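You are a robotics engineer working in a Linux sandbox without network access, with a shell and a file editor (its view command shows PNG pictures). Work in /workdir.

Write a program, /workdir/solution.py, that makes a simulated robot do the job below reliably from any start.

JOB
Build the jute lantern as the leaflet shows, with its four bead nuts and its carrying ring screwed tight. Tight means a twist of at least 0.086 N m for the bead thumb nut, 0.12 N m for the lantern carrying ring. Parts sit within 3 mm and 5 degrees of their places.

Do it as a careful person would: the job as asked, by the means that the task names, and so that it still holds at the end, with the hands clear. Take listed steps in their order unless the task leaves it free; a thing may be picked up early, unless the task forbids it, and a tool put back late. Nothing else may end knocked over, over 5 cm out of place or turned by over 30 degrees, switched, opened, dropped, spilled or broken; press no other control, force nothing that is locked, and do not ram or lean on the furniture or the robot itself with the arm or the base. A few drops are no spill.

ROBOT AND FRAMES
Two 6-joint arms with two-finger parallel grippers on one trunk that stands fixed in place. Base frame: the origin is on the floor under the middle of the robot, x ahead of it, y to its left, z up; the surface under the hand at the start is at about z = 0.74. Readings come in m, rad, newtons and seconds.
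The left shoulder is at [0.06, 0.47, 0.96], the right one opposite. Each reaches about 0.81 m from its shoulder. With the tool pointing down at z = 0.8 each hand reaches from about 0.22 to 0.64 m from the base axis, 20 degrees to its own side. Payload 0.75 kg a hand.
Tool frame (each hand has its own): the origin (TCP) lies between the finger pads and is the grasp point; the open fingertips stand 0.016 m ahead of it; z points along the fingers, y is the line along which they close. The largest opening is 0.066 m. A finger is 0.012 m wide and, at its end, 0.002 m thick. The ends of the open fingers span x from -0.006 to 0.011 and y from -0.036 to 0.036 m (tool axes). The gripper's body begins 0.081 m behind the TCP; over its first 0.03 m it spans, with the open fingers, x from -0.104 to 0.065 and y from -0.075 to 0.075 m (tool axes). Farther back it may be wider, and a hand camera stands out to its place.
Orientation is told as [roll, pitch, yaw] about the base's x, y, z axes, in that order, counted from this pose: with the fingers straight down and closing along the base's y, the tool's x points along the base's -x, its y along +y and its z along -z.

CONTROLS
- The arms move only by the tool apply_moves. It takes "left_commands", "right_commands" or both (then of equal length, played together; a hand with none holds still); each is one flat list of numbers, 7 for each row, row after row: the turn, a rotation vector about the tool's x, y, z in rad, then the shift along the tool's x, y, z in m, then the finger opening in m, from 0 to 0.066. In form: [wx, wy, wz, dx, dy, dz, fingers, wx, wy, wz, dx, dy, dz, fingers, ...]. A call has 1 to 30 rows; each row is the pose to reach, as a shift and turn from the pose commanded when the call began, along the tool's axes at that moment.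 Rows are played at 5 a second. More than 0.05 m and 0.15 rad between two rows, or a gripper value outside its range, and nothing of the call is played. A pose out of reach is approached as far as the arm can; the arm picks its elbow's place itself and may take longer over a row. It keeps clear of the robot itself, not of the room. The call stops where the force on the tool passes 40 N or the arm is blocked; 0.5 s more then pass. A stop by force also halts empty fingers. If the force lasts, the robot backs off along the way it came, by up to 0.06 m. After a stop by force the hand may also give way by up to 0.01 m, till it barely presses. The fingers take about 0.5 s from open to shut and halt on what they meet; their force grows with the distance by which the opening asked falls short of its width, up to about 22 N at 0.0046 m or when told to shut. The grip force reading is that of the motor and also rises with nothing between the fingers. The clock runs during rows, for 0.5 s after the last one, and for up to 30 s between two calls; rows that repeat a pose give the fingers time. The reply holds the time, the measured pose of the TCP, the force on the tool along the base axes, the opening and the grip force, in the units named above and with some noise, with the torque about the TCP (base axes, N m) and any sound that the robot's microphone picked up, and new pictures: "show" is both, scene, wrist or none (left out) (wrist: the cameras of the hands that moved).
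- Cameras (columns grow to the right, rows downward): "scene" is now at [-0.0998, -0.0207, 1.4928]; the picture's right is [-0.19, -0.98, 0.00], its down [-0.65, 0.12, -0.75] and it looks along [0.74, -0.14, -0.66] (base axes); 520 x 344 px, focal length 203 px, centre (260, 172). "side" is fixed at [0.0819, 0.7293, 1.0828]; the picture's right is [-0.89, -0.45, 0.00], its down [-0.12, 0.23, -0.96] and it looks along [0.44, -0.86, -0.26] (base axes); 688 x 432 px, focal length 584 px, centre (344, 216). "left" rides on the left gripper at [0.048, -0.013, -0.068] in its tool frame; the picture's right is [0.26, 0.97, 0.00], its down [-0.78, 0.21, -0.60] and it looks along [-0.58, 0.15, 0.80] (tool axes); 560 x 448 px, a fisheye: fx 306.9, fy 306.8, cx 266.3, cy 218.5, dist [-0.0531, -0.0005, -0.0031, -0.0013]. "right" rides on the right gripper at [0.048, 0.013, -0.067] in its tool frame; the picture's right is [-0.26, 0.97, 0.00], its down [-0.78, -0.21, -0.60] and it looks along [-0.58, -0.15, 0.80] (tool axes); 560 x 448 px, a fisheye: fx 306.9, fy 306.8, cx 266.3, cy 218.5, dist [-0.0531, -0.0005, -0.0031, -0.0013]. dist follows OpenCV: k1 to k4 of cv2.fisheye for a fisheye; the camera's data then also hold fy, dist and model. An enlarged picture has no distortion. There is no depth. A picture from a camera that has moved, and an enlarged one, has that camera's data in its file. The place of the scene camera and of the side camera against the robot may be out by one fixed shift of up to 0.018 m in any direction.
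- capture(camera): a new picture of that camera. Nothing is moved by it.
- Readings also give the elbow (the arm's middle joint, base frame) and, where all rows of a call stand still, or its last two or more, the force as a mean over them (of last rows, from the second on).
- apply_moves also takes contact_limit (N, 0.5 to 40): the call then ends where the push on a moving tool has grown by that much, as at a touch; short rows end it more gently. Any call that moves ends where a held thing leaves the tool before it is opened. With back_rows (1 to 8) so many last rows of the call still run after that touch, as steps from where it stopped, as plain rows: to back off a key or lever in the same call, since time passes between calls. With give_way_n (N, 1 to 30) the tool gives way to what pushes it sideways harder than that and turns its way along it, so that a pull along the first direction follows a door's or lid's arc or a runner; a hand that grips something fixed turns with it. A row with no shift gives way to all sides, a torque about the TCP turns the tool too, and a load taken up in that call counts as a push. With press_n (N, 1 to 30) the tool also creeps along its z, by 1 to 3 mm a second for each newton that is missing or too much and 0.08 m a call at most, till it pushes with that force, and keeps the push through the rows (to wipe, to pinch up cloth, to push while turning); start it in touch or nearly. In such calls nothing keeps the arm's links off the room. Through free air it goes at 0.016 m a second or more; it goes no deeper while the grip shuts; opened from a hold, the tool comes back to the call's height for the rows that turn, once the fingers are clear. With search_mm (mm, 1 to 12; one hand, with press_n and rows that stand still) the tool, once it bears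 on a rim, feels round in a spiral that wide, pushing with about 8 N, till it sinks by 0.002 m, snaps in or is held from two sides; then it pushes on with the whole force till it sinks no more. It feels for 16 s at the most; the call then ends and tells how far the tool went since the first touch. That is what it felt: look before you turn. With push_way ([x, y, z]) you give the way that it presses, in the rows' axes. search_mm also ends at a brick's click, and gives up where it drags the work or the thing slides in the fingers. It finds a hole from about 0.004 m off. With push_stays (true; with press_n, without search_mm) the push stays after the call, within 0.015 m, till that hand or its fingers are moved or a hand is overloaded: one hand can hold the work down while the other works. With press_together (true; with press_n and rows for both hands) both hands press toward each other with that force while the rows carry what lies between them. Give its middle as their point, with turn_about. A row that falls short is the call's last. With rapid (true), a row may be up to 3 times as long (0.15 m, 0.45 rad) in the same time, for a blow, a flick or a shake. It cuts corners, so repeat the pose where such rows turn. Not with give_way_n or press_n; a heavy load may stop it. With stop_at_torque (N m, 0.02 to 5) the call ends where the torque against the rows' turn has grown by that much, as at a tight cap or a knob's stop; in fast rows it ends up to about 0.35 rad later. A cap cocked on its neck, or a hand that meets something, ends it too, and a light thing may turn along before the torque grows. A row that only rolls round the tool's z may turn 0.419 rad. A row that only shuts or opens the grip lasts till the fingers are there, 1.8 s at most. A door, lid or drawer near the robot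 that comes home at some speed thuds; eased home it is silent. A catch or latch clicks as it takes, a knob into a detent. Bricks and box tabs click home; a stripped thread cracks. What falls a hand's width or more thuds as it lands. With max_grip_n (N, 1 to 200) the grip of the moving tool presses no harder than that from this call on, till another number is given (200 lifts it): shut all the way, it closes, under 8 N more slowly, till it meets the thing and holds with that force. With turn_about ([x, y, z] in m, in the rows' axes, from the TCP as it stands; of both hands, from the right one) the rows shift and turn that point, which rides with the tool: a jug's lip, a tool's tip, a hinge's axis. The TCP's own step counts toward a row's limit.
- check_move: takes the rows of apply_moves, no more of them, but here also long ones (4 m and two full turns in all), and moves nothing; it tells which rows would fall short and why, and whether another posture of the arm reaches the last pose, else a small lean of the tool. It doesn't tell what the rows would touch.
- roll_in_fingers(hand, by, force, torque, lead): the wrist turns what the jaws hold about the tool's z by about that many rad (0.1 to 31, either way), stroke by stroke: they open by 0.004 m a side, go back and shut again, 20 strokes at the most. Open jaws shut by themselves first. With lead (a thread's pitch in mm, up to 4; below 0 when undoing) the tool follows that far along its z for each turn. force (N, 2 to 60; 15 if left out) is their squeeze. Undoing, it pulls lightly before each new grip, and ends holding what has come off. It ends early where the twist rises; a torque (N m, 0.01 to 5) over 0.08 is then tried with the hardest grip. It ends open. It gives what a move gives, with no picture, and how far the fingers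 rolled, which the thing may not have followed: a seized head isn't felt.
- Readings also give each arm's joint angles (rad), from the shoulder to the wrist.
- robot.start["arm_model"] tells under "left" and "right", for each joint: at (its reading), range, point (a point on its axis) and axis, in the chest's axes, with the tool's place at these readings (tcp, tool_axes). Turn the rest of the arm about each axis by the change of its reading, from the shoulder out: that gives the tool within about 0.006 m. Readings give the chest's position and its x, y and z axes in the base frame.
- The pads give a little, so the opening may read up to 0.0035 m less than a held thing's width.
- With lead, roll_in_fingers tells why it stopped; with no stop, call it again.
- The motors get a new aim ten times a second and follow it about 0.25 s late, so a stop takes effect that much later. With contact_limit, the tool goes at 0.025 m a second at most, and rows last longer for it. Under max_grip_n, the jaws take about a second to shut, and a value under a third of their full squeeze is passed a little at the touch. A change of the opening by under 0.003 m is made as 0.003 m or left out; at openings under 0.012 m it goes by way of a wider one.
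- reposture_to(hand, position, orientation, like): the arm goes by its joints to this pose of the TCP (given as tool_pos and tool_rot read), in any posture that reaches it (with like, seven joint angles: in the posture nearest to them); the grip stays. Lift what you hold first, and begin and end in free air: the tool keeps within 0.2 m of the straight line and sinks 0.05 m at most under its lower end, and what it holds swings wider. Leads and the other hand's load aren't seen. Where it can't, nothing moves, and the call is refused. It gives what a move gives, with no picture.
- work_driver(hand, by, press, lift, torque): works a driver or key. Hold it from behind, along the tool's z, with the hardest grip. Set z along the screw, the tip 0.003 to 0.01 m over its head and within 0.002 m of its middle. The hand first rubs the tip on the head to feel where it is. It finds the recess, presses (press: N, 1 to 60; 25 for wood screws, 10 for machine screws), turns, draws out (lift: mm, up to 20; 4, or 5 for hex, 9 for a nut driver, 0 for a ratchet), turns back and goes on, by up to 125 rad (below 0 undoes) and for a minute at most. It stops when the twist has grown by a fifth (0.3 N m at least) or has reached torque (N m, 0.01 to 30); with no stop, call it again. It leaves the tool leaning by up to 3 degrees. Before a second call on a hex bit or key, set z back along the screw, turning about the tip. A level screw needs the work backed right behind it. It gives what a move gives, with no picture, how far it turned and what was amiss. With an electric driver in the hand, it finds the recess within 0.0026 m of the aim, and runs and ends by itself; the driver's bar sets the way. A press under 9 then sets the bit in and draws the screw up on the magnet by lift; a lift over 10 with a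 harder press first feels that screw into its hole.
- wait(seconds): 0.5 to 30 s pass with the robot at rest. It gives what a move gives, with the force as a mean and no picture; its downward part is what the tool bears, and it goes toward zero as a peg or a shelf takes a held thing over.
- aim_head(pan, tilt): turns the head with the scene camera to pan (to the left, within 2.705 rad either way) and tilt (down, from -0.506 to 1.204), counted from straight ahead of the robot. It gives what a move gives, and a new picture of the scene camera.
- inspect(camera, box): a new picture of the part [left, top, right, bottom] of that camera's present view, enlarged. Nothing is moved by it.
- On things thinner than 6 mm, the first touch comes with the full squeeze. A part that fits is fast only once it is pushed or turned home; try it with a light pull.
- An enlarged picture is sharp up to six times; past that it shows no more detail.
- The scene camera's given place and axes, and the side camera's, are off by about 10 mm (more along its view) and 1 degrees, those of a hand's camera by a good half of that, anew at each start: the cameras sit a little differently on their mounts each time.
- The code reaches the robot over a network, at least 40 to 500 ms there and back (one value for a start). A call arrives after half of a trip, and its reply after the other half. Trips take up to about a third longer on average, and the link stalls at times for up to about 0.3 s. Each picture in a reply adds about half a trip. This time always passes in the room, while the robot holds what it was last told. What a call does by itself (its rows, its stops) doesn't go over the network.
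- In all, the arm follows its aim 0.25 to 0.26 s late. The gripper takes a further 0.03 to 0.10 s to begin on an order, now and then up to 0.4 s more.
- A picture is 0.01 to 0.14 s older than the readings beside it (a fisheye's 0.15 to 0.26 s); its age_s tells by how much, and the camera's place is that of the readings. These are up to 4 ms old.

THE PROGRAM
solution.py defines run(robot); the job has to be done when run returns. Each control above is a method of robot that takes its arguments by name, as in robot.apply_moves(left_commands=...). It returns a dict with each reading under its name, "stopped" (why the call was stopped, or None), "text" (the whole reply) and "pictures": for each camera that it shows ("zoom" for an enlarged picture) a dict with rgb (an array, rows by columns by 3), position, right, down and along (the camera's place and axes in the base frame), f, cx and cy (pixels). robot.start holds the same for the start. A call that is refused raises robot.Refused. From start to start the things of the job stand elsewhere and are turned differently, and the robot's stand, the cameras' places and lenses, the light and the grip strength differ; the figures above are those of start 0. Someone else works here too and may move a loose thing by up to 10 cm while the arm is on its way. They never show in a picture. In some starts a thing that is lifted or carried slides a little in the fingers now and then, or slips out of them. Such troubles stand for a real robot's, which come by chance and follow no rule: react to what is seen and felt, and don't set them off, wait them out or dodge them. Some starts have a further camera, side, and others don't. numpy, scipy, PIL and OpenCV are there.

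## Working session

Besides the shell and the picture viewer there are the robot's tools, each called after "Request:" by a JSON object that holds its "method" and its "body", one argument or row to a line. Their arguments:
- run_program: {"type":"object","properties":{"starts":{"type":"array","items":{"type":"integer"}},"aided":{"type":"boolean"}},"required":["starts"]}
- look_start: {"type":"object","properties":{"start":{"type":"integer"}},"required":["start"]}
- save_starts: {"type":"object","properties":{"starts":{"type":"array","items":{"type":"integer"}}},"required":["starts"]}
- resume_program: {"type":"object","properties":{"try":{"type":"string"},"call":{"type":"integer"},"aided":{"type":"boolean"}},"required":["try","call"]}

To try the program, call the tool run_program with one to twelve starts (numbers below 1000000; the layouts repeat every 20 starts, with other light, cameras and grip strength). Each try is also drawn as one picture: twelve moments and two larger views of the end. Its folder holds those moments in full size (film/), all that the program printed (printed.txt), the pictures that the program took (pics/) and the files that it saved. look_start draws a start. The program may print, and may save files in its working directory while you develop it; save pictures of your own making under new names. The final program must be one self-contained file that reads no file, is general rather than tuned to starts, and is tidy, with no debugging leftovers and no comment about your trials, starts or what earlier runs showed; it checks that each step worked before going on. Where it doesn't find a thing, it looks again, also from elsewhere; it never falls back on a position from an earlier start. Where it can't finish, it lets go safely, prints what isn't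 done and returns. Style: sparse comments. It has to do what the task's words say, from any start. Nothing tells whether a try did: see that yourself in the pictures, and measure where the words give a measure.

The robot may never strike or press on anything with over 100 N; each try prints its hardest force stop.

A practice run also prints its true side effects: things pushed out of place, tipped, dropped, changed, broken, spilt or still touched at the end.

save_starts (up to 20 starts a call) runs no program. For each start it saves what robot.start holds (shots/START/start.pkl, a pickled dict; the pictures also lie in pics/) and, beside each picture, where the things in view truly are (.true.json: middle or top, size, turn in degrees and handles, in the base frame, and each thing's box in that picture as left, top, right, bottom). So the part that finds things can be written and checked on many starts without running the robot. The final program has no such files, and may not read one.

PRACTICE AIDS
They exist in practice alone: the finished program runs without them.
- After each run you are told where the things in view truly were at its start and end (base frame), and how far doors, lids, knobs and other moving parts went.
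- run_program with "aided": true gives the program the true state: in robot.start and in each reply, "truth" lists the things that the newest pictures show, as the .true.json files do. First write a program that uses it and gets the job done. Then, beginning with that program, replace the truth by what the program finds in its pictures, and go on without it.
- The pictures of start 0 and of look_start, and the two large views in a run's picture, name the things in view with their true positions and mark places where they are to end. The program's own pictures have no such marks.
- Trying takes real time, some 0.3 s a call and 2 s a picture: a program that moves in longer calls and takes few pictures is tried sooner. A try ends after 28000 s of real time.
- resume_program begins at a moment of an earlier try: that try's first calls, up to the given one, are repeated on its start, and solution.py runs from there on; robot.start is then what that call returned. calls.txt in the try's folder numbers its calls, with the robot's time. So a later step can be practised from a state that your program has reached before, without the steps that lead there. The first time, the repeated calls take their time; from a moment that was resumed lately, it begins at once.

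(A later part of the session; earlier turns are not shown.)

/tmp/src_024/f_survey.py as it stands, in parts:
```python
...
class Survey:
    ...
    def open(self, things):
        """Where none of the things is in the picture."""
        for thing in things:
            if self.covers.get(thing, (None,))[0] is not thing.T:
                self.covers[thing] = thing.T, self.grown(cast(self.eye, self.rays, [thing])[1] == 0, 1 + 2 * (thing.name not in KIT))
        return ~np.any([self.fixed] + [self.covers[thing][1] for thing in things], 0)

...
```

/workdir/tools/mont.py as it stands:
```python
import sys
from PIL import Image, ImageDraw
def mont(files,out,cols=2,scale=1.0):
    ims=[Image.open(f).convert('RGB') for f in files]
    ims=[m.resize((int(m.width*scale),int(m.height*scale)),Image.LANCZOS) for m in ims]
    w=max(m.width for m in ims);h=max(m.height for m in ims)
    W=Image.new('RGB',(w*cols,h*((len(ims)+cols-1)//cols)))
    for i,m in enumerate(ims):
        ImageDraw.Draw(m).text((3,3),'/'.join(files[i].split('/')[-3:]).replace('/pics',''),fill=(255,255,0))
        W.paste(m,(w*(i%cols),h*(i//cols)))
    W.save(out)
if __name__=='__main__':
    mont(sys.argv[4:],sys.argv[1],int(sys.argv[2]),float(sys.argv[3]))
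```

```bash
cd /workdir; grep -n -i "ring\|STROKE\|TROUBLE\|STOPPED\|FINAL\|ARC" runs/024_start162/log.txt | tail -90 | cut -c1-230
```

```text
1036:[2136 3415s] STROKE turns 5.91 height -0.29 tight False felt 0 over 0.00
1048:[2153 3436s] STROKE turns 6.32 height -0.71 tight True felt 1 over 0.22
1057:[2167 3451s] STROKE turns 6.48 height -0.70 tight True felt 2 over 0.38
1063:[2178 3463s] STROKE turns 6.55 height -0.68 tight True felt 3 over 0.45
1093:[2225 3545s] STEP 16 ring
1096:[2235 3571s] GONE ring [ 145.2  -363.67    3.38] 1.00 1.00
1097:[2236 3571s] FOUND ring 0.76 0.66 1.00 p[ 146.4  -361.39    3.48] lean[ 44.11 -34.61] yaw52.7
1098:[2236 3571s] EXAMINED ring p[ 143.73 -361.84    6.24] lean[ 44.29 -34.32] yaw51.2
1099:[2236 3571s] PLAN ring 5.26 pick right
1101:[2239 3582s]     ring 0.76/168 p[ 145.35 -362.85    4.5 ] lean[ 43.48 -35.21] yaw-130.0 d [ 0.24  0.3  -1.22  1.61 -1.02 -1.75]
1102:[2247 3594s] grip ring 23.80 24.00 [ 0.01  0.7  -0.64 -3.32 -1.86 -4.59]
1105:[2250 3596s]     ring 0.84/144 p[ 143.02 -366.42   40.07] lean[ 45.4  -32.82] yaw-123.7 d [ 2.02 -2.28  2.66  0.01 -0.96 -0.45]
1106:[2250 3596s] PLAN ring 5.37 set_down right
1109:[2255 3613s]     ring 0.73/140 p[-161.65   89.55   28.73] lean[56.22 -0.23] yaw-90.0 d [ 0.31 -0.37  0.19  0.08  0.6   0.03]
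1111:[2262 3623s]     ring 0.75/176 p[-161.34   92.66   13.33] lean[56.07  0.01] yaw-88.1 d [ 1.84  0.36 -0.38  0.02  2.66 -0.9 ]
1112:[2262 3623s] PLAN ring 1.63 pick left
1114:[2268 3646s]     ring 0.67/240 p[-162.22   93.01   13.33] lean[56.21  0.34] yaw-87.7 d [ 0.08 -0.68  0.33 -0.88  0.35  0.01]
1115:[2272 3653s] grip ring 22.60 24.00 [ 0.32  0.66  0.25 -1.53  0.07 -3.53]
1118:[2275 3656s]     ring 0.64/239 p[-159.95   93.8    52.51] lean[56.3   0.04] yaw-87.1 d [ 1.02 -0.07 -0.66  0.03  0.69  1.02]
1119:[2275 3656s] PLAN ring 1.34 insert left
1122:[2284 3677s]     ring 0.71/346 p[  3.13   0.91 208.69] lean[ 0.63 -0.62] yaw-103.6 d [ 0.66  0.33  0.73  2.93 -0.65 -0.34]
1124:[2284 3677s] insert ring h 15.75 due inf misses 0 [0.64 0.74 0.92 5.81 2.13] [ 0.    0.2  -0.12]
1127:[2295 3687s]     ring 0.70/411 p[ -1.52  -0.23 196.04] lean[-0.58  0.22] yaw-103.5 d [ 0.11  0.02  0.71 -0.31  0.18  0.22]
1129:[2295 3687s] insert ring h 3.06 due 1.60 misses 0 [-0.22 -0.4   1.01  1.3   1.2 ] [-0.03  0.18 -0.09]
1132:[2306 3697s]     ring 0.71/409 p[ -2.69  -0.64 193.38] lean[-0.54 -0.02] yaw-102.8 d [-0.24 -0.14  0.64 -0.24 -0.1  -0.08]
1134:[2306 3697s] insert ring h 0.19 due 1.60 misses 1 [ 0.29 -0.34  1.81  0.09 -0.04] [ 0.06  0.15 -0.14]
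1136:[2314 3704s]     ring 0.78/462 p[ -2.83  -1.01 193.36] lean[-0.2   0.18] yaw-102.0 d [-0.2   0.34  0.77 -0.01 -0.37  0.18]
1137:[2314 3704s] PLACED ring 0.78 0.29 0.17 0.10
1138:[2314 3704s] ARC ring right 40.00 -364.00 -456.00
1140:[2319 3720s]     ring 0.73/183 p[ -2.61  -0.62 192.56] lean[0.33 1.87] yaw-103.3 d [-1.6   0.5  -1.27  0.27  0.1  -0.8 ]
1144:[2334 3744s]     ring 0.72/140 p[ -2.63  -1.47 193.1 ] lean[-0.09  0.18] yaw174.9 d [ 0.1   0.1   0.67  0.26 -0.69 -0.04]
1145:[2334 3744s] STROKE turns 0.23 height 5.90 tight False felt 0 over 0.00
1149:[2343 3760s]     ring 0.46/110 p[ -2.57  -1.38 193.4 ] lean[-0.12  0.31] yaw73.7 d [ 0.01  0.02 -9.16  0.1   0.    0.55]
1150:[2343 3760s] STROKE turns 0.48 height 6.20 tight False felt 0 over 0.00
1154:[2353 3777s]     ring 0.47/147 p[ -2.23  -1.83 193.77] lean[-0.27  0.12] yaw-3.3 d [ 0.16 -0.06  4.29 -0.4  -0.46  0.6 ]
1155:[2353 3777s] STROKE turns 0.71 height 6.58 tight False felt 0 over 0.00
1159:[2362 3792s]     ring 0.42/123 p[ -2.32  -2.16 193.26] lean[-0.2   0.22] yaw-95.4 d [ 0.07 -0.02 -0.14  0.14 -0.57 -0.26]
1160:[2362 3792s] STROKE turns 0.97 height 6.06 tight False felt 0 over 0.00
1164:[2371 3810s]     ring 0.74/137 p[ -2.44  -1.4  192.82] lean[-0.06  0.39] yaw175.6 d [-0.11  0.14  2.63  0.79  0.29 -0.18]
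1165:[2371 3810s] STROKE turns 1.22 height 5.61 tight False felt 0 over 0.00
1169:[2380 3825s]     ring 0.77/120 p[ -2.41  -1.26 192.24] lean[-0.04  0.27] yaw89.5 d [ 0.01  0.18  5.86 -0.04 -0.35 -0.31]
1170:[2380 3825s] STROKE turns 1.48 height 5.05 tight False felt 0 over 0.00
1174:[2388 3840s]     ring 0.72/144 p[ -2.6   -1.5  192.12] lean[-0.09  0.34] yaw-8.0 d [-0.04  0.07 -5.54  0.11 -0.29  0.13]
1175:[2388 3840s] STROKE turns 1.73 height 4.92 tight False felt 0 over 0.00
1179:[2397 3856s]     ring 0.78/124 p[ -2.69  -1.58 191.69] lean[-0.06  0.34] yaw-99.7 d [-0.05  0.11 -2.14  0.02 -0.32 -0.18]
1180:[2397 3856s] STROKE turns 1.98 height 4.50 tight False felt 0 over 0.00
1184:[2406 3872s]     ring 0.71/140 p[ -2.81  -1.63 191.67] lean[-0.08  0.32] yaw170.6 d [-0.03  0.09 -2.11  0.17 -0.21  0.22]
1185:[2406 3872s] STROKE turns 2.22 height 4.48 tight False felt 0 over 0.00
1189:[2415 3888s]     ring 0.79/124 p[ -2.56  -1.43 191.26] lean[-0.03  0.37] yaw82.0 d [-0.07  0.15 -0.48  0.24 -0.12 -0.17]
1190:[2415 3888s] STROKE turns 2.47 height 4.06 tight False felt 0 over 0.00
1194:[2424 3904s]     ring 0.72/135 p[ -2.83  -1.59 191.06] lean[-0.13  0.27] yaw-11.4 d [ 0.03  0.03 -3.86 -0.09 -0.37  0.05]
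1195:[2424 3904s] STROKE turns 2.72 height 3.87 tight False felt 0 over 0.00
1199:[2433 3919s]     ring 0.75/123 p[ -2.64  -1.42 190.79] lean[-0.08  0.35] yaw-94.5 d [-0.07  0.12  2.04  0.46  0.02 -0.04]
1200:[2433 3919s] STROKE turns 2.95 height 3.59 tight False felt 0 over 0.00
1204:[2442 3936s]     ring 0.72/141 p[ -2.73  -1.35 190.52] lean[-0.01  0.28] yaw172.1 d [ 0.02  0.17 -1.4   0.08 -0.12 -0.01]
1205:[2442 3936s] STROKE turns 3.21 height 3.32 tight False felt 0 over 0.00
1209:[2451 3951s]     ring 0.76/123 p[ -2.66  -1.45 190.32] lean[-0.04  0.32] yaw80.1 d [-0.02  0.13 -2.5   0.21 -0.22  0.05]
1210:[2451 3951s] STROKE turns 3.46 height 3.12 tight False felt 0 over 0.00
1214:[2460 3967s]     ring 0.76/136 p[ -2.81  -1.57 190.06] lean[-0.14  0.29] yaw-10.3 d [ 0.01  0.04 -2.82 -0.02 -0.39 -0.02]
1215:[2460 3967s] STROKE turns 3.70 height 2.86 tight True felt 0 over 0.00
1219:[2469 3983s]     ring 0.77/122 p[ -2.59  -1.46 189.83] lean[-0.07  0.34] yaw-96.4 d [-0.05  0.12  0.71  0.34 -0.11  0.01]
1220:[2469 3983s] STROKE turns 3.94 height 2.63 tight False felt 0 over 0.00
1224:[2478 3999s]     ring 0.71/137 p[ -3.15  -1.93 189.6 ] lean[-0.09  0.27] yaw169.9 d [ 0.03  0.08 -2.52 -0.39 -0.66  0.03]
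1225:[2478 3999s] STROKE turns 4.20 height 2.41 tight False felt 0 over 0.00
1229:[2487 4015s]     ring 0.77/124 p[ -3.05  -1.64 189.51] lean[0.01 0.36] yaw83.6 d [-0.08  0.2   0.03  0.24  0.15  0.14]
1230:[2487 4015s] STROKE turns 4.44 height 2.31 tight False felt 0 over 0.00
1234:[2496 4032s]     ring 0.73/142 p[ -3.03  -1.78 189.22] lean[-0.1   0.23] yaw-6.9 d [ 0.06  0.09 -0.23  0.05 -0.55 -0.03]
1235:[2496 4032s] STROKE turns 4.69 height 2.03 tight False felt 0 over 0.00
1239:[2505 4046s]     ring 0.75/120 p[ -2.76  -1.45 188.78] lean[-0.06  0.36] yaw-97.8 d [-0.07  0.13 -0.78  0.24 -0.02 -0.19]
1240:[2505 4046s] STROKE turns 4.94 height 1.58 tight False felt 0 over 0.00
1244:[2513 4061s]     ring 0.72/135 p[ -2.87  -1.49 188.76] lean[-0.11  0.34] yaw170.3 d [-0.05  0.07 -2.18  0.   -0.21  0.24]
1245:[2513 4061s] STROKE turns 5.19 height 1.57 tight False felt 0 over 0.00
1249:[2522 4076s]     ring 0.78/122 p[ -2.83  -1.38 188.29] lean[-0.06  0.37] yaw82.6 d [-0.08  0.13  0.22  0.01 -0.15 -0.23]
1250:[2522 4076s] STROKE turns 5.43 height 1.09 tight False felt 0 over 0.00
1254:[2531 4094s]     ring 0.75/135 p[ -2.83  -1.62 188.24] lean[-0.13  0.24] yaw-7.3 d [ 0.05  0.06  0.06  0.18 -0.45  0.2 ]
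1255:[2531 4094s] STROKE turns 5.68 height 1.04 tight False felt 0 over 0.00
1266:[2547 4116s]     ring 0.77/120 p[ -2.78  -1.31 187.66] lean[-0.06  0.38] yaw-95.9 d [-0.09  0.14  1.59  0.02 -0.13 -0.32]
1267:[2547 4116s] STROKE turns 5.93 height 0.47 tight False felt 0 over 0.00
1279:[2564 4141s]     ring 0.70/143 p[ -3.19  -1.66 187.65] lean[-0.16  0.25] yaw175.5 d [ 0.04  0.03 -0.95 -0.13 -0.48  0.23]
1280:[2564 4141s] STROKE turns 6.17 height 0.46 tight True felt 1 over 0.07
1293:[2582 4166s]     ring 0.44/123 p[ -2.97  -0.79 186.6 ] lean[-0.17  0.3 ] yaw85.7 d [-0.02  0.03  2.22  0.24  0.62 -0.79]
1294:[2582 4166s] STROKE turns 6.43 height -0.59 tight False felt 0 over 0.33
1296:[2587 4174s] STOPPED stopped in row 3 (right hand): the held thing left the tool; the commanded pose is now the measured one
1299:[2591 4176s]     ring 0.43/123 p[ -2.53  -2.52 186.51] lean[-0.15  0.15] yaw89.0 d [ 0.12  0.06  3.95  0.3  -0.4  -0.68]
1300:[2591 4176s] STROKE turns 6.45 height -0.68 tight True felt 1 over 0.33
1304:[2599 4187s]     ring 0.40/87 p[ -2.62  -1.88 185.63] lean[-0.18  0.33] yaw64.2 d [  0.    -0.07 -15.05   0.2   -0.19  -1.57]
1305:[2599 4187s] STROKE turns 6.48 height -1.57 tight True felt 2 over 0.36
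1315:[2615 4210s]     ring 0.38/141 p[ -3.64  -1.37 186.29] lean[-0.3   0.23] yaw16.0 d [-0.02 -0.02 19.99  0.13  0.19 -0.91]
1316:[2615 4210s] STROKE turns 6.67 height -0.89 tight True felt 3 over 0.55
1321:[2622 4225s] FINAL roof 0.66 3.73 3.34 4.10
```

```bash
cd /workdir; sed -n 1255,1330p runs/024_start162/log.txt | cut -c1-260; ls runs/024_start162 runs/024_start162/film; ls runs/024_start162/looks | tail -8
```

```text
[2531 4094s] STROKE turns 5.68 height 1.04 tight False felt 0 over 0.00
[2535 4099s] shut gap 39.0 F 16.2 f [-14.9  -8.2   0.1] m [ 0.19 -0.13 -0.14]
[2536 4101s]    turn -391.15 twist 0.05 False gap 39.0 F 16.1 f [13.2  8.4  0.4] m [-0.07  0.27  0.11] lag [  2.27 -43.55 -22.74 -18.35  12.14  19.73]
[2537 4102s]    turn -400.89 twist 0.05 False gap 39.0 F 16.7 f [10.   8.  -0.6] m [0.03 0.14 0.05] lag [  0.12 -38.52 -29.42  -9.35  16.81   5.72]
[2538 4104s]    turn -410.63 twist 0.07 False gap 39.0 F 15.8 f [-9.2 -8.6  0.2] m [ 0.16 -0.01  0.03] lag [  1.57   6.86 -32.29 -14.85  10.49   9.04]
[2539 4105s]    turn -420.37 twist 0.08 False gap 39.0 F 16.1 f [-6.5 -6.6 -0.5] m [0.19 0.03 0.07] lag [ -1.57   4.75 -27.8   -5.61   9.    -3.42]
[2540 4107s]    turn -430.11 twist 0.12 False gap 39.0 F 16.0 f [ -8.5 -10.   -0.1] m [0.29 0.04 0.12] lag [ -0.07   2.36 -21.33 -14.09   4.56   5.15]
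[2541 4108s]    turn -439.85 twist 0.12 False gap 39.0 F 16.3 f [ -9.3 -11.1   0.4] m [0.32 0.   0.14] lag [ -0.53   9.36 -38.29  -5.95  21.37  -7.29]
[2542 4109s]    turn -449.59 twist 0.14 False gap 39.0 F 16.1 f [ -8.8 -11.8   0.1] m [0.34 0.02 0.14] lag [ -0.44   8.81 -37.89  -5.52  22.58 -10.98]
[2543 4110s]    turn -456.00 twist 0.22 False gap 39.0 F 16.3 f [ -9.5 -12.   -0.3] m [ 0.45 -0.07  0.16] lag [ -0.78  16.7  -50.77  -7.53  25.36 -16.33]
[2547 4116s] look255 q=0.80 r[-0.   -0.   -0.   -0.    0.03  0.  ] s[-0.   -0.    0.    0.    0.02  0.02] base [-0.96 -1.87 -1.79] 0.1s
[2547 4116s]     ring 0.77/120 p[ -2.78  -1.31 187.66] lean[-0.06  0.38] yaw-95.9 d [-0.09  0.14  1.59  0.02 -0.13 -0.32]
[2547 4116s] STROKE turns 5.93 height 0.47 tight False felt 0 over 0.00
[2551 4123s] shut gap 6.2 F 21.1 f [4.5 1.4 4.2] m [-0.17  0.13  0.08]
[2552 4124s]    turn -374.88 twist -0.06 False gap 6.2 F 20.2 f [16.6  9.4  0.2] m [-0.06  0.13  0.15] lag [  3.81 -46.09 -22.24  -9.69   8.84  20.98]
[2553 4126s]    turn -384.62 twist -0.03 False gap 6.2 F 20.5 f [14.7  9.3 -0.1] m [-0.07  0.17  0.13] lag [  4.27 -51.94  -6.85  -5.32  -4.12   9.89]
[2554 4127s]    turn -394.36 twist -0.03 False gap 5.9 F 20.3 f [ 8.9  6.8 -0.8] m [0.02 0.   0.04] lag [  4.78 -50.92  -7.    -9.11  -0.01  12.33]
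[2555 4128s]    turn -404.10 twist 0.00 False gap 5.9 F 20.1 f [12.6  9.1  0.3] m [-0.08  0.19  0.06] lag [  1.43 -43.91 -18.35  -3.21   7.65   4.09]
[2556 4130s]    turn -413.84 twist 0.05 False gap 5.9 F 19.6 f [-8.2 -9.2  0.6] m [ 0.2  -0.11  0.03] lag [  3.08   5.4  -33.25  -7.07  13.46   4.57]
[2557 4131s]    turn -423.58 twist 0.04 False gap 5.9 F 19.8 f [ -9.  -10.1  -0.9] m [ 0.18 -0.09  0.06] lag [  2.44   5.98 -35.4   -2.94  13.92  -4.63]
[2558 4132s]    turn -433.32 twist -0.03 False gap 5.9 F 19.2 f [ -9.1 -10.6   0. ] m [ 0.19 -0.1   0.16] lag [  3.27   5.65 -35.29  -6.07  15.31  -3.23]
[2559 4134s]    turn -443.06 twist 0.02 False gap 5.5 F 18.4 f [ -9.7 -12.    0.1] m [ 0.18 -0.07  0.12] lag [  3.96   3.85 -30.01 -11.23  14.33   5.23]
[2560 4135s]    turn -452.80 twist -0.00 False gap 3.5 F 16.7 f [ -8.4 -12.6  -0.5] m [ 0.12 -0.1   0.11] lag [  2.2    7.08 -35.73  -1.01  16.69  -6.34]
[2564 4141s] look256 q=0.79 r[ 0.   -0.   -0.    0.01  0.02 -0.  ] s[-0.    0.    0.    0.02  0.05  0.02] base [-1.02 -2.04 -2.03] 0.1s
[2564 4141s]     ring 0.70/143 p[ -3.19  -1.66 187.65] lean[-0.16  0.25] yaw175.5 d [ 0.04  0.03 -0.95 -0.13 -0.48  0.23]
[2564 4141s] STROKE turns 6.17 height 0.46 tight True felt 1 over 0.07
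[2568 4147s] shut gap 39.0 F 19.5 f [-14.8  -8.8  -0.4] m [ 0.16 -0.23 -0.08]
[2569 4149s]    turn -373.74 twist -0.02 False gap 39.0 F 19.0 f [14.8  9.2 -0.2] m [-0.07  0.12  0.1 ] lag [  6.25 -44.77 -24.98  -6.82   7.73  22.02]
[2570 4150s]    turn -383.48 twist -0.04 False gap 39.0 F 18.6 f [15.6  8.   0.4] m [-0.06  0.09  0.09] lag [  6.6  -46.67 -15.88  -7.94   0.1   21.79]
[2571 4151s]    turn -393.22 twist -0.02 False gap 39.0 F 19.4 f [13.   8.9  0.1] m [-0.1   0.15  0.08] lag [  6.42 -45.74 -19.02  -8.58   4.88  19.08]
[2572 4153s]    turn -402.96 twist -0.04 False gap 39.0 F 19.5 f [12.5  9.9  0.1] m [-0.14  0.15  0.05] lag [  6.64 -47.68 -16.25 -14.09   9.34  19.35]
[2573 4154s]    turn -412.70 twist 0.07 False gap 39.0 F 19.4 f [-5.8 -5.3  0.1] m [ 0.23 -0.2  -0.01] lag [  5.07   1.92 -32.62  -8.12  19.33  11.54]
[2574 4155s]    turn -422.44 twist 0.12 False gap 39.0 F 19.4 f [-8.5 -8.3  0.7] m [ 0.26 -0.01  0.07] lag [  5.81   1.88 -12.9   -6.43   5.08   0.99]
[2575 4157s]    turn -432.18 twist 0.08 False gap 39.0 F 19.7 f [-8.1 -9.6  0.5] m [ 0.24 -0.07  0.1 ] lag [  6.87   8.83 -26.77  -9.22  16.69   2.21]
[2576 4158s]    turn -441.92 twist 0.10 False gap 39.0 F 19.6 f [-8.4 -9.3  1.1] m [ 0.29 -0.06  0.14] lag [  4.55  15.11 -38.41  -2.69  25.16  -3.62]
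[2577 4159s]    turn -451.66 twist -0.00 False gap 39.0 F 19.2 f [ -8.7 -12.5   0.4] m [ 0.24 -0.08  0.21] lag [  2.38  14.34 -37.32   3.03  19.49  -8.84]
[2578 4160s]    turn -456.00 twist -0.00 False gap 39.0 F 19.5 f [ -9.5 -12.8  -0.1] m [ 0.21 -0.09  0.19] lag [  3.67  21.69 -50.53   3.29  24.18 -10.18]
[2582 4166s] look257 q=0.38 r[ 0.   -0.   -0.    0.    0.02  0.01] s[-0.    0.   -0.   -0.02 -0.04 -0.04] base [-1.19 -1.64 -2.75] 0.2s
[2582 4166s]     ring 0.44/123 p[ -2.97  -0.79 186.6 ] lean[-0.17  0.3 ] yaw85.7 d [-0.02  0.03  2.22  0.24  0.62 -0.79]
[2582 4166s] STROKE turns 6.43 height -0.59 tight False felt 0 over 0.33
[2586 4173s] shut gap 20.7 F 19.7 f [-9.7 -6.2 -0.1] m [ 0.09 -0.25 -0.08]
[2587 4174s] STOPPED stopped in row 3 (right hand): the held thing left the tool; the commanded pose is now the measured one
[2588 4175s]    turn -364.67 twist -0.03 True gap 6.6 F 27.8 f [10.1  5.4  3.5] m [0.   0.11 0.12] lag [  0.24 -21.78 -12.33  -0.22   4.98   5.25]
[2591 4176s] look258 q=0.35 r[ 0.   -0.    0.   -0.03  0.1   0.04] s[-0.   -0.   -0.    0.01 -0.01  0.02] base [-1.17 -1.64 -2.31] 0.2s
[2591 4176s]     ring 0.43/123 p[ -2.53  -2.52 186.51] lean[-0.15  0.15] yaw89.0 d [ 0.12  0.06  3.95  0.3  -0.4  -0.68]
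[2591 4176s] STROKE turns 6.45 height -0.68 tight True felt 1 over 0.33
[2595 4184s] shut gap 5.9 F 19.9 f [2.6 0.6 0.6] m [ 0.   -0.11 -0.02]
[2596 4185s]    turn -373.74 twist -0.18 False gap 5.9 F 20.4 f [16.7  8.3  2.7] m [-0.07  0.02  0.18] lag [  7.97 -45.99  -5.71  -2.69  -5.09  17.16]
[2599 4187s] look259 q=0.36 r[-0.   -0.   -0.    0.07  0.08  0.05] s[-0.    0.   -0.    0.02 -0.04  0.03] base [-1.66 -2.6  -2.18] 0.2s
[2599 4187s]     ring 0.40/87 p[ -2.62  -1.88 185.63] lean[-0.18  0.33] yaw64.2 d [  0.    -0.07 -15.05   0.2   -0.19  -1.57]
[2599 4187s] STROKE turns 6.48 height -1.57 tight True felt 2 over 0.36
[2604 4195s] shut gap 7.0 F 25.3 f [ 4.   2.  -0.6] m [ 0.08 -0.16 -0.02]
[2605 4196s]    turn -394.09 twist -0.03 False gap 6.6 F 25.2 f [13.3  7.3  1. ] m [-0.12  0.16  0.08] lag [ 10.4  -46.9   -5.46 -12.67  -1.13  23.06]
[2606 4198s]    turn -403.83 twist -0.08 False gap 6.6 F 25.2 f [12.3  8.3  1.6] m [-0.16  0.12  0.05] lag [ 10.02 -45.27  -9.63 -11.43   0.92  16.82]
[2607 4199s]    turn -413.57 twist -0.08 False gap 6.6 F 25.1 f [-7.9 -9.4  0.1] m [ 0.14 -0.21  0.08] lag [  8.46   5.45 -24.58   2.92  14.64   9.74]
[2608 4201s]    turn -423.31 twist -0.01 False gap 6.6 F 24.9 f [-6.7 -7.9 -0.3] m [ 0.07 -0.06  0.04] lag [  6.29   4.09 -21.82  -0.31   9.49   8.27]
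[2609 4202s]    turn -433.05 twist -0.07 False gap 6.6 F 24.7 f [ -7.7 -10.   -0.5] m [ 0.04 -0.15  0.07] lag [  7.53   3.43 -21.8    3.72   9.15   8.7 ]
[2610 4203s]    turn -442.79 twist -0.11 False gap 6.6 F 25.3 f [ -9.4 -11.5   0.2] m [ 0.06 -0.17  0.15] lag [  4.19   3.   -22.93   4.14   9.49   6.77]
[2611 4205s]    turn -452.53 twist -0.15 False gap 6.6 F 25.3 f [ -9.4 -13.3  -0.4] m [ 0.09 -0.09  0.23] lag [  1.64  16.59 -48.92   3.03  26.5    0.81]
[2615 4210s] look260 q=0.49 r[-0.    0.   -0.   -0.04  0.02  0.04] s[ 0.    0.    0.    0.02  0.01 -0.06] base [-0.91 -1.13 -4.14] 0.1s
[2615 4210s]     ring 0.38/141 p[ -3.64  -1.37 186.29] lean[-0.3   0.23] yaw16.0 d [-0.02 -0.02 19.99  0.13  0.19 -0.91]
[2615 4210s] STROKE turns 6.67 height -0.89 tight True felt 3 over 0.55
[2618 4217s] CHECKPOINT 17
[2621 4225s] look261 q=0.62 s[-0.   -0.01 -0.    0.22  0.   -0.05] base [-0.4  -1.28 -1.17] 0.1s
[2622 4225s] look262 q=0.70 s[ 0.    0.    0.    0.06  0.05 -0.03] base [-0.18 -1.72 -2.04] 0.1s
[2622 4225s]     roof 0.66/331 p[ -1.96  -5.7  122.41] lean[-0.26  4.22] yaw-0.1 d [-3.94 -0.07  0.09  0.28 -4.8   2.62]
[2622 4225s] FINAL roof 0.66 3.73 3.34 4.10
runs/024_start162:
calls.txt
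ck_0_71_98.6.pkl
ck_10_798_1259.0.pkl
ck_11_841_1334.7.pkl
ck_12_1403_2166.5.pkl
ck_13_1679_2632.4.pkl
ck_14_1952_3112.3.pkl
ck_15_2181_3469.1.pkl
ck_16_2225_3545.1.pkl
ck_17_2618_4217.0.pkl
ck_1_164_255.3.pkl
ck_2_230_384.3.pkl
ck_3_302_488.7.pkl
ck_4_405_622.4.pkl
ck_5_481_731.6.pkl
ck_6_555_841.7.pkl
ck_7_614_933.8.pkl
ck_8_666_1026.3.pkl
ck_9_721_1120.6.pkl
film
film.png
log.txt
looks
pics
printed.txt
servo.pkl
solution.py

runs/024_start162/film:
00_0s.png
01_72s.png
02_180s.png
03_377s.png
04_729s.png
05_1004s.png
06_1534s.png
07_2095s.png
08_2722s.png
09_3180s.png
10_3713s.png
11_4226s.png
255.jpg
256.jpg
257.jpg
258.jpg
259.jpg
260.jpg
261.jpg
262.jpg
```

```bash
cd /workdir; cat dev/replay.py; cat tools/build_log.py; cat dev/extra_cap.py; cat dev/harness.py
```

```text
import os,sys
os.chdir('/workdir')
exec(open('/workdir/dev/harness.py').read())
import json
from PIL import Image
def pics_of(run):
    calls=[l.split() for l in open(f'runs/{run}/calls.txt') if l[0].isdigit()]
    ns=[int(c[0]) for c in calls if c[-1] in('capture','inspect','aim_head')]
    fs=sorted([f for f in glob.glob(f'runs/{run}/pics/*.png') if not os.path.basename(f).startswith('000')],key=lambda f:int(os.path.basename(f).split('_')[0]))
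    ns=ns[len(ns)-len(fs):] if len(fs)<len(ns) else ns
    return dict(zip(ns,fs))
def load_pic(f):
    d=json.load(open(f[:-4]+'.json')); d['rgb']=np.array(Image.open(f).convert('RGB')); return d
def load_ck(run,name):
    f=sorted(glob.glob(f'runs/{run}/ck_{name}_*.pkl'))[-1]
    S={k:m(DIM) for k,m in MAKERS.items()}
    class Un(pickle.Unpickler):
        def persistent_load(self,p): return S[p[1]] if p[0]=='shape' else globals()[p[1]]
    w,st=Un(open(f,'rb')).load(); w.grips=make_grips(w.shapes); return w
def set_arm(arm,pic):
    arm.q=joints_at(arm.side,given_pose(pic)@inv(arm.given_mount))
"""Self-contained build that keeps the notes and logs: python3 tools/build_log.py OUT [extra.py]"""
import glob,sys,re
text=''.join(open(f).read() for f in sorted(glob.glob('/workdir/src/*.py')))
lib=open('/workdir/dev/lib.py').read(); h=open('/workdir/dev/harness.py').read()
tail='\nimport glob,os,pickle,sys,time,json\n'+lib[lib.index('np.set_printoptions'):lib.index('PL=[')]
tail+=h[h.index('import traceback'):h.index('_send=Arm.send')]+h[h.index('class Spy'):h.index('def true_start')]+h[h.index('def P(w'):h.index('def restore')]
tail+='''
_fit_in,_prepare=Builder.fit_in,Builder.prepare
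def fit_in(self,place):
    n=len(self.done); log('STEP',n,place.kind); _fit_in(self,place); checkpoint(self,str(n+1))
def prepare(self):
    _prepare(self); checkpoint(self,'0')
Builder.fit_in,Builder.prepare=fit_in,prepare
'''
if len(sys.argv)>2: tail+=open(sys.argv[2]).read()
tail+='run=guarded(run)\n'
out="import os\nos.environ['OPENBLAS_NUM_THREADS']='1'\n"+text+tail
compile(out,'solution.py','exec'); open(sys.argv[1],'w').write(out); print(out.count('\n'),'lines')
_play=Arm.play
STEP0=[0]
def play(self,*a,**k):
    if STATE['t']>5000 or STATE['t']-STEP0[0]>1100: raise RuntimeError('time')
    return _play(self,*a,**k)
Arm.play=play
_fit2=Builder.fit_in
def fit2(self,place):
    STEP0[0]=STATE['t']; _fit2(self,place)
Builder.fit_in=fit2
exec(open('/workdir/dev/plan1.py').read().split("if __name__")[0].replace('Cell(R)','Builder(R)'))
import traceback
cv2.setNumThreads(1)
START=int(os.getcwd().split('start')[-1].split('_')[0]) if 'start' in os.getcwd() else 0
LOG=open('log.txt','w',buffering=1) if 'runs' in os.getcwd() else sys.stdout
STATE=dict(calls=0,t=0,looks=0)
U=np.r_[[DEG]*3,[MM]*3]
def log(*a):
    print(f'[{STATE["calls"]} {STATE["t"]:.0f}s]',*[f'{x:.2f}' if isinstance(x,(float,np.floating)) else x for x in a],file=LOG)
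def note(*a):
    log(*a)
    if a[0]=='TROUBLE' and 'Error' in a[1] or 'LinAlg' in str(a[-1]): traceback.print_exc(file=LOG)
SERVO=[]
_send=Arm.send
def send(self,commands,gap,**o):
    q,c=self.q,self.command
    try: _send(self,commands,gap,**o)
    finally: SERVO.append((STATE['calls'],self.name,q,c,commands[-6:],len(commands),self.q,self.lag.copy(),gap,sys._getframe(2).f_code.co_name,sys._getframe(3).f_code.co_name))
Arm.send=send
class Spy:
    def __init__(s,robot): s.r=robot; s.start=robot.start; s.Refused=robot.Refused; s.last=robot.start
    def __getattr__(s,k):
        f=getattr(s.r,k)
        def g(**kw):
            r=f(**kw); STATE['calls']+=1
            if 'time_s' in r: STATE['t']=r['time_s']
            if 'left_tool_pos' in r: s.last=r
            if r.get('stopped'): log('STOPPED',r['stopped'])
            for line in r.get('text','').split('\n'):
                if k not in('capture','inspect','aim_head') and not line.startswith(('left','right','time_s','chest','head','stopped')) and line.strip(): log('TEXT',line[:200])
            return r
        return g
def pose_text(T): return f'p{T[:3,3]/MM} lean{np.r_[T[:2,2]/DEG]} yaw{yaw_of(T)/DEG:.1f}'
_look=Cell.look
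def look(self,eyes,subjects=(),*a,**k):
    before=[e.camera().T for e in eyes]; was=[s.T for s in subjects]; t=time.process_time()
    r=_look(self,eyes,subjects,*a,**k); STATE['looks']+=1; n=STATE['looks']
    log(f'look{n}',f'q={self.quality:.2f}',*[f'{e.name[0]}{twist_between(T,e.camera().T)/U}' for e,T in zip(eyes,before)],'base',twist_between(frame(),self.base.T)[2:5]/U[2:5],f'{time.process_time()-t:.1f}s')
    for s,T,x in zip(subjects,was,r): log('   ',s.name,f'{x[0]:.2f}/{x[1]}',pose_text(s.T),'d',twist_between(T,s.T)/U)
    if self.views:
        os.makedirs('looks',exist_ok=True); W=self.things()
        sheet([overlay(v,W,self.landmarks+self.built+list(subjects),spacing=9) for v in self.views],f'looks/{n:03d}.jpg',min(3,len(self.views)))
    return r
Cell.look=look
def true_start(w):
    for a in w.arms: a.sync(HOME)
    B=trueB(START)
    pic=w.robot.aim_head(pan=float(np.arctan2(B[1],B[0]+.1)),tilt=0.86)['pictures']['scene']
    w.stand_at(at(*-B)); w.parts=true_parts(w,START)
    cam=Body('scene',shifted(given_pose(pic),-B),cov=spread(1,1,15,15))
    fit([View(pic,cam)],w.things(),[cam],w.landmarks+w.parts,starts=64,rounds=6); cam.cov=cam.cov*9+spread(.1,.1,1,1); w.head.pose=cam
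    w.look([w.head],spots=[(vec(0,y,.03),.13) for y in(-.28,0,.28)])
    w.stand_at(w.head.pose.T@inv(given_pose(pic)))
    log('footing',twist_between(at(*-B),w.trunk.T)/U)
def tune(w,a):
    w.tune(a); log(a.name,'errors',a.errors/np.r_[[DEG]*9,[MM]*3,[DEG]*3,[MM]*3],'mount',twist_between(a.given_mount,a.mount.T)/U)
def P(w,kind): return [p for p in w.parts if p.name==kind]
def guarded(go):
    def run(robot):
        try: go(Spy(robot))
        except Exception: traceback.print_exc(file=LOG); print(traceback.format_exc()[-200:])
        pickle.dump(SERVO,open('servo.pkl','wb')); print('calls',STATE['calls'],'robot s',STATE['t'],'cpu',round(time.process_time()),'MB',__import__('resource').getrusage(0).ru_maxrss//1024)
    return run

def state(w,a): r=w.robot.last; return f"gap {r[a.name+'_finger_gap']*1e3:.1f} F {r[a.name+'_finger_force']} f {np.array(r[a.name+'_ft_force'])} m {np.array(r[a.name+'_moment'])}"
def checkpoint(w,name):
    r=w.robot; views=w.views,w.surveys,w.overviews; w.views=None; w.surveys=w.overviews=[]; objs=[w,w.head,*w.arms]
    for o in objs: o.robot=None
    import types
    def dump(o):
        if isinstance(o,(Body,Eye,Cell)): return o
    sh={id(s):k for k,s in w.shapes.items()}
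    class Pk(pickle.Pickler):
        def persistent_id(self,o):
            if isinstance(o,Shape) and id(o) in sh: return ('shape',sh[id(o)])
            if isinstance(o,type) and o.__name__ in globals() and globals()[o.__name__] is o and o.__module__ not in('numpy',): return ('class',o.__name__)
    g=w.grips; w.grips=None; m=w.mishaps; w.mishaps=None
    Pk(open(f'ck_{name}_{STATE["calls"]}_{STATE["t"]:.1f}.pkl','wb')).dump((w,dict(STATE))); w.grips=g; w.mishaps=m; w.views,w.surveys,w.overviews=views
    for o in objs: o.robot=r
    log('CHECKPOINT',name)
def restore(robot):
    t=robot.start['time_s']
    if t<1: return None,None
    f=[f for f in sorted(glob.glob(f'/workdir/runs/*_start{START}*/ck_*_*_*.pkl')) if abs(float(f[:-4].split('_')[-1])-t)<.35][-1]; log('restore',f,t)
    S={k:m(DIM) for k,m in MAKERS.items()}
    class Un(pickle.Unpickler):
        def persistent_load(self,p): return S[p[1]] if p[0]=='shape' else globals()[p[1]]
    w,st=Un(open(f,'rb')).load(); STATE.update(st); w.grips=make_grips(w.shapes); w.mishaps=(Trouble,robot.Refused,ValueError); w.done=getattr(w,'done',[])
    for o in (w,w.head,*w.arms): o.robot=robot
    return w,os.path.basename(f).split('_')[1]
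```

```bash
cd /workdir; python3 tools/mont.py /tmp/m.png 1 0.8 runs/024_start162/looks/256.jpg runs/024_start162/looks/257.jpg runs/024_start162/looks/260.jpg; python3 -c "
from PIL import Image; print(Image.open('/tmp/m.png').size)"
```

```text
(896, 1074)
```

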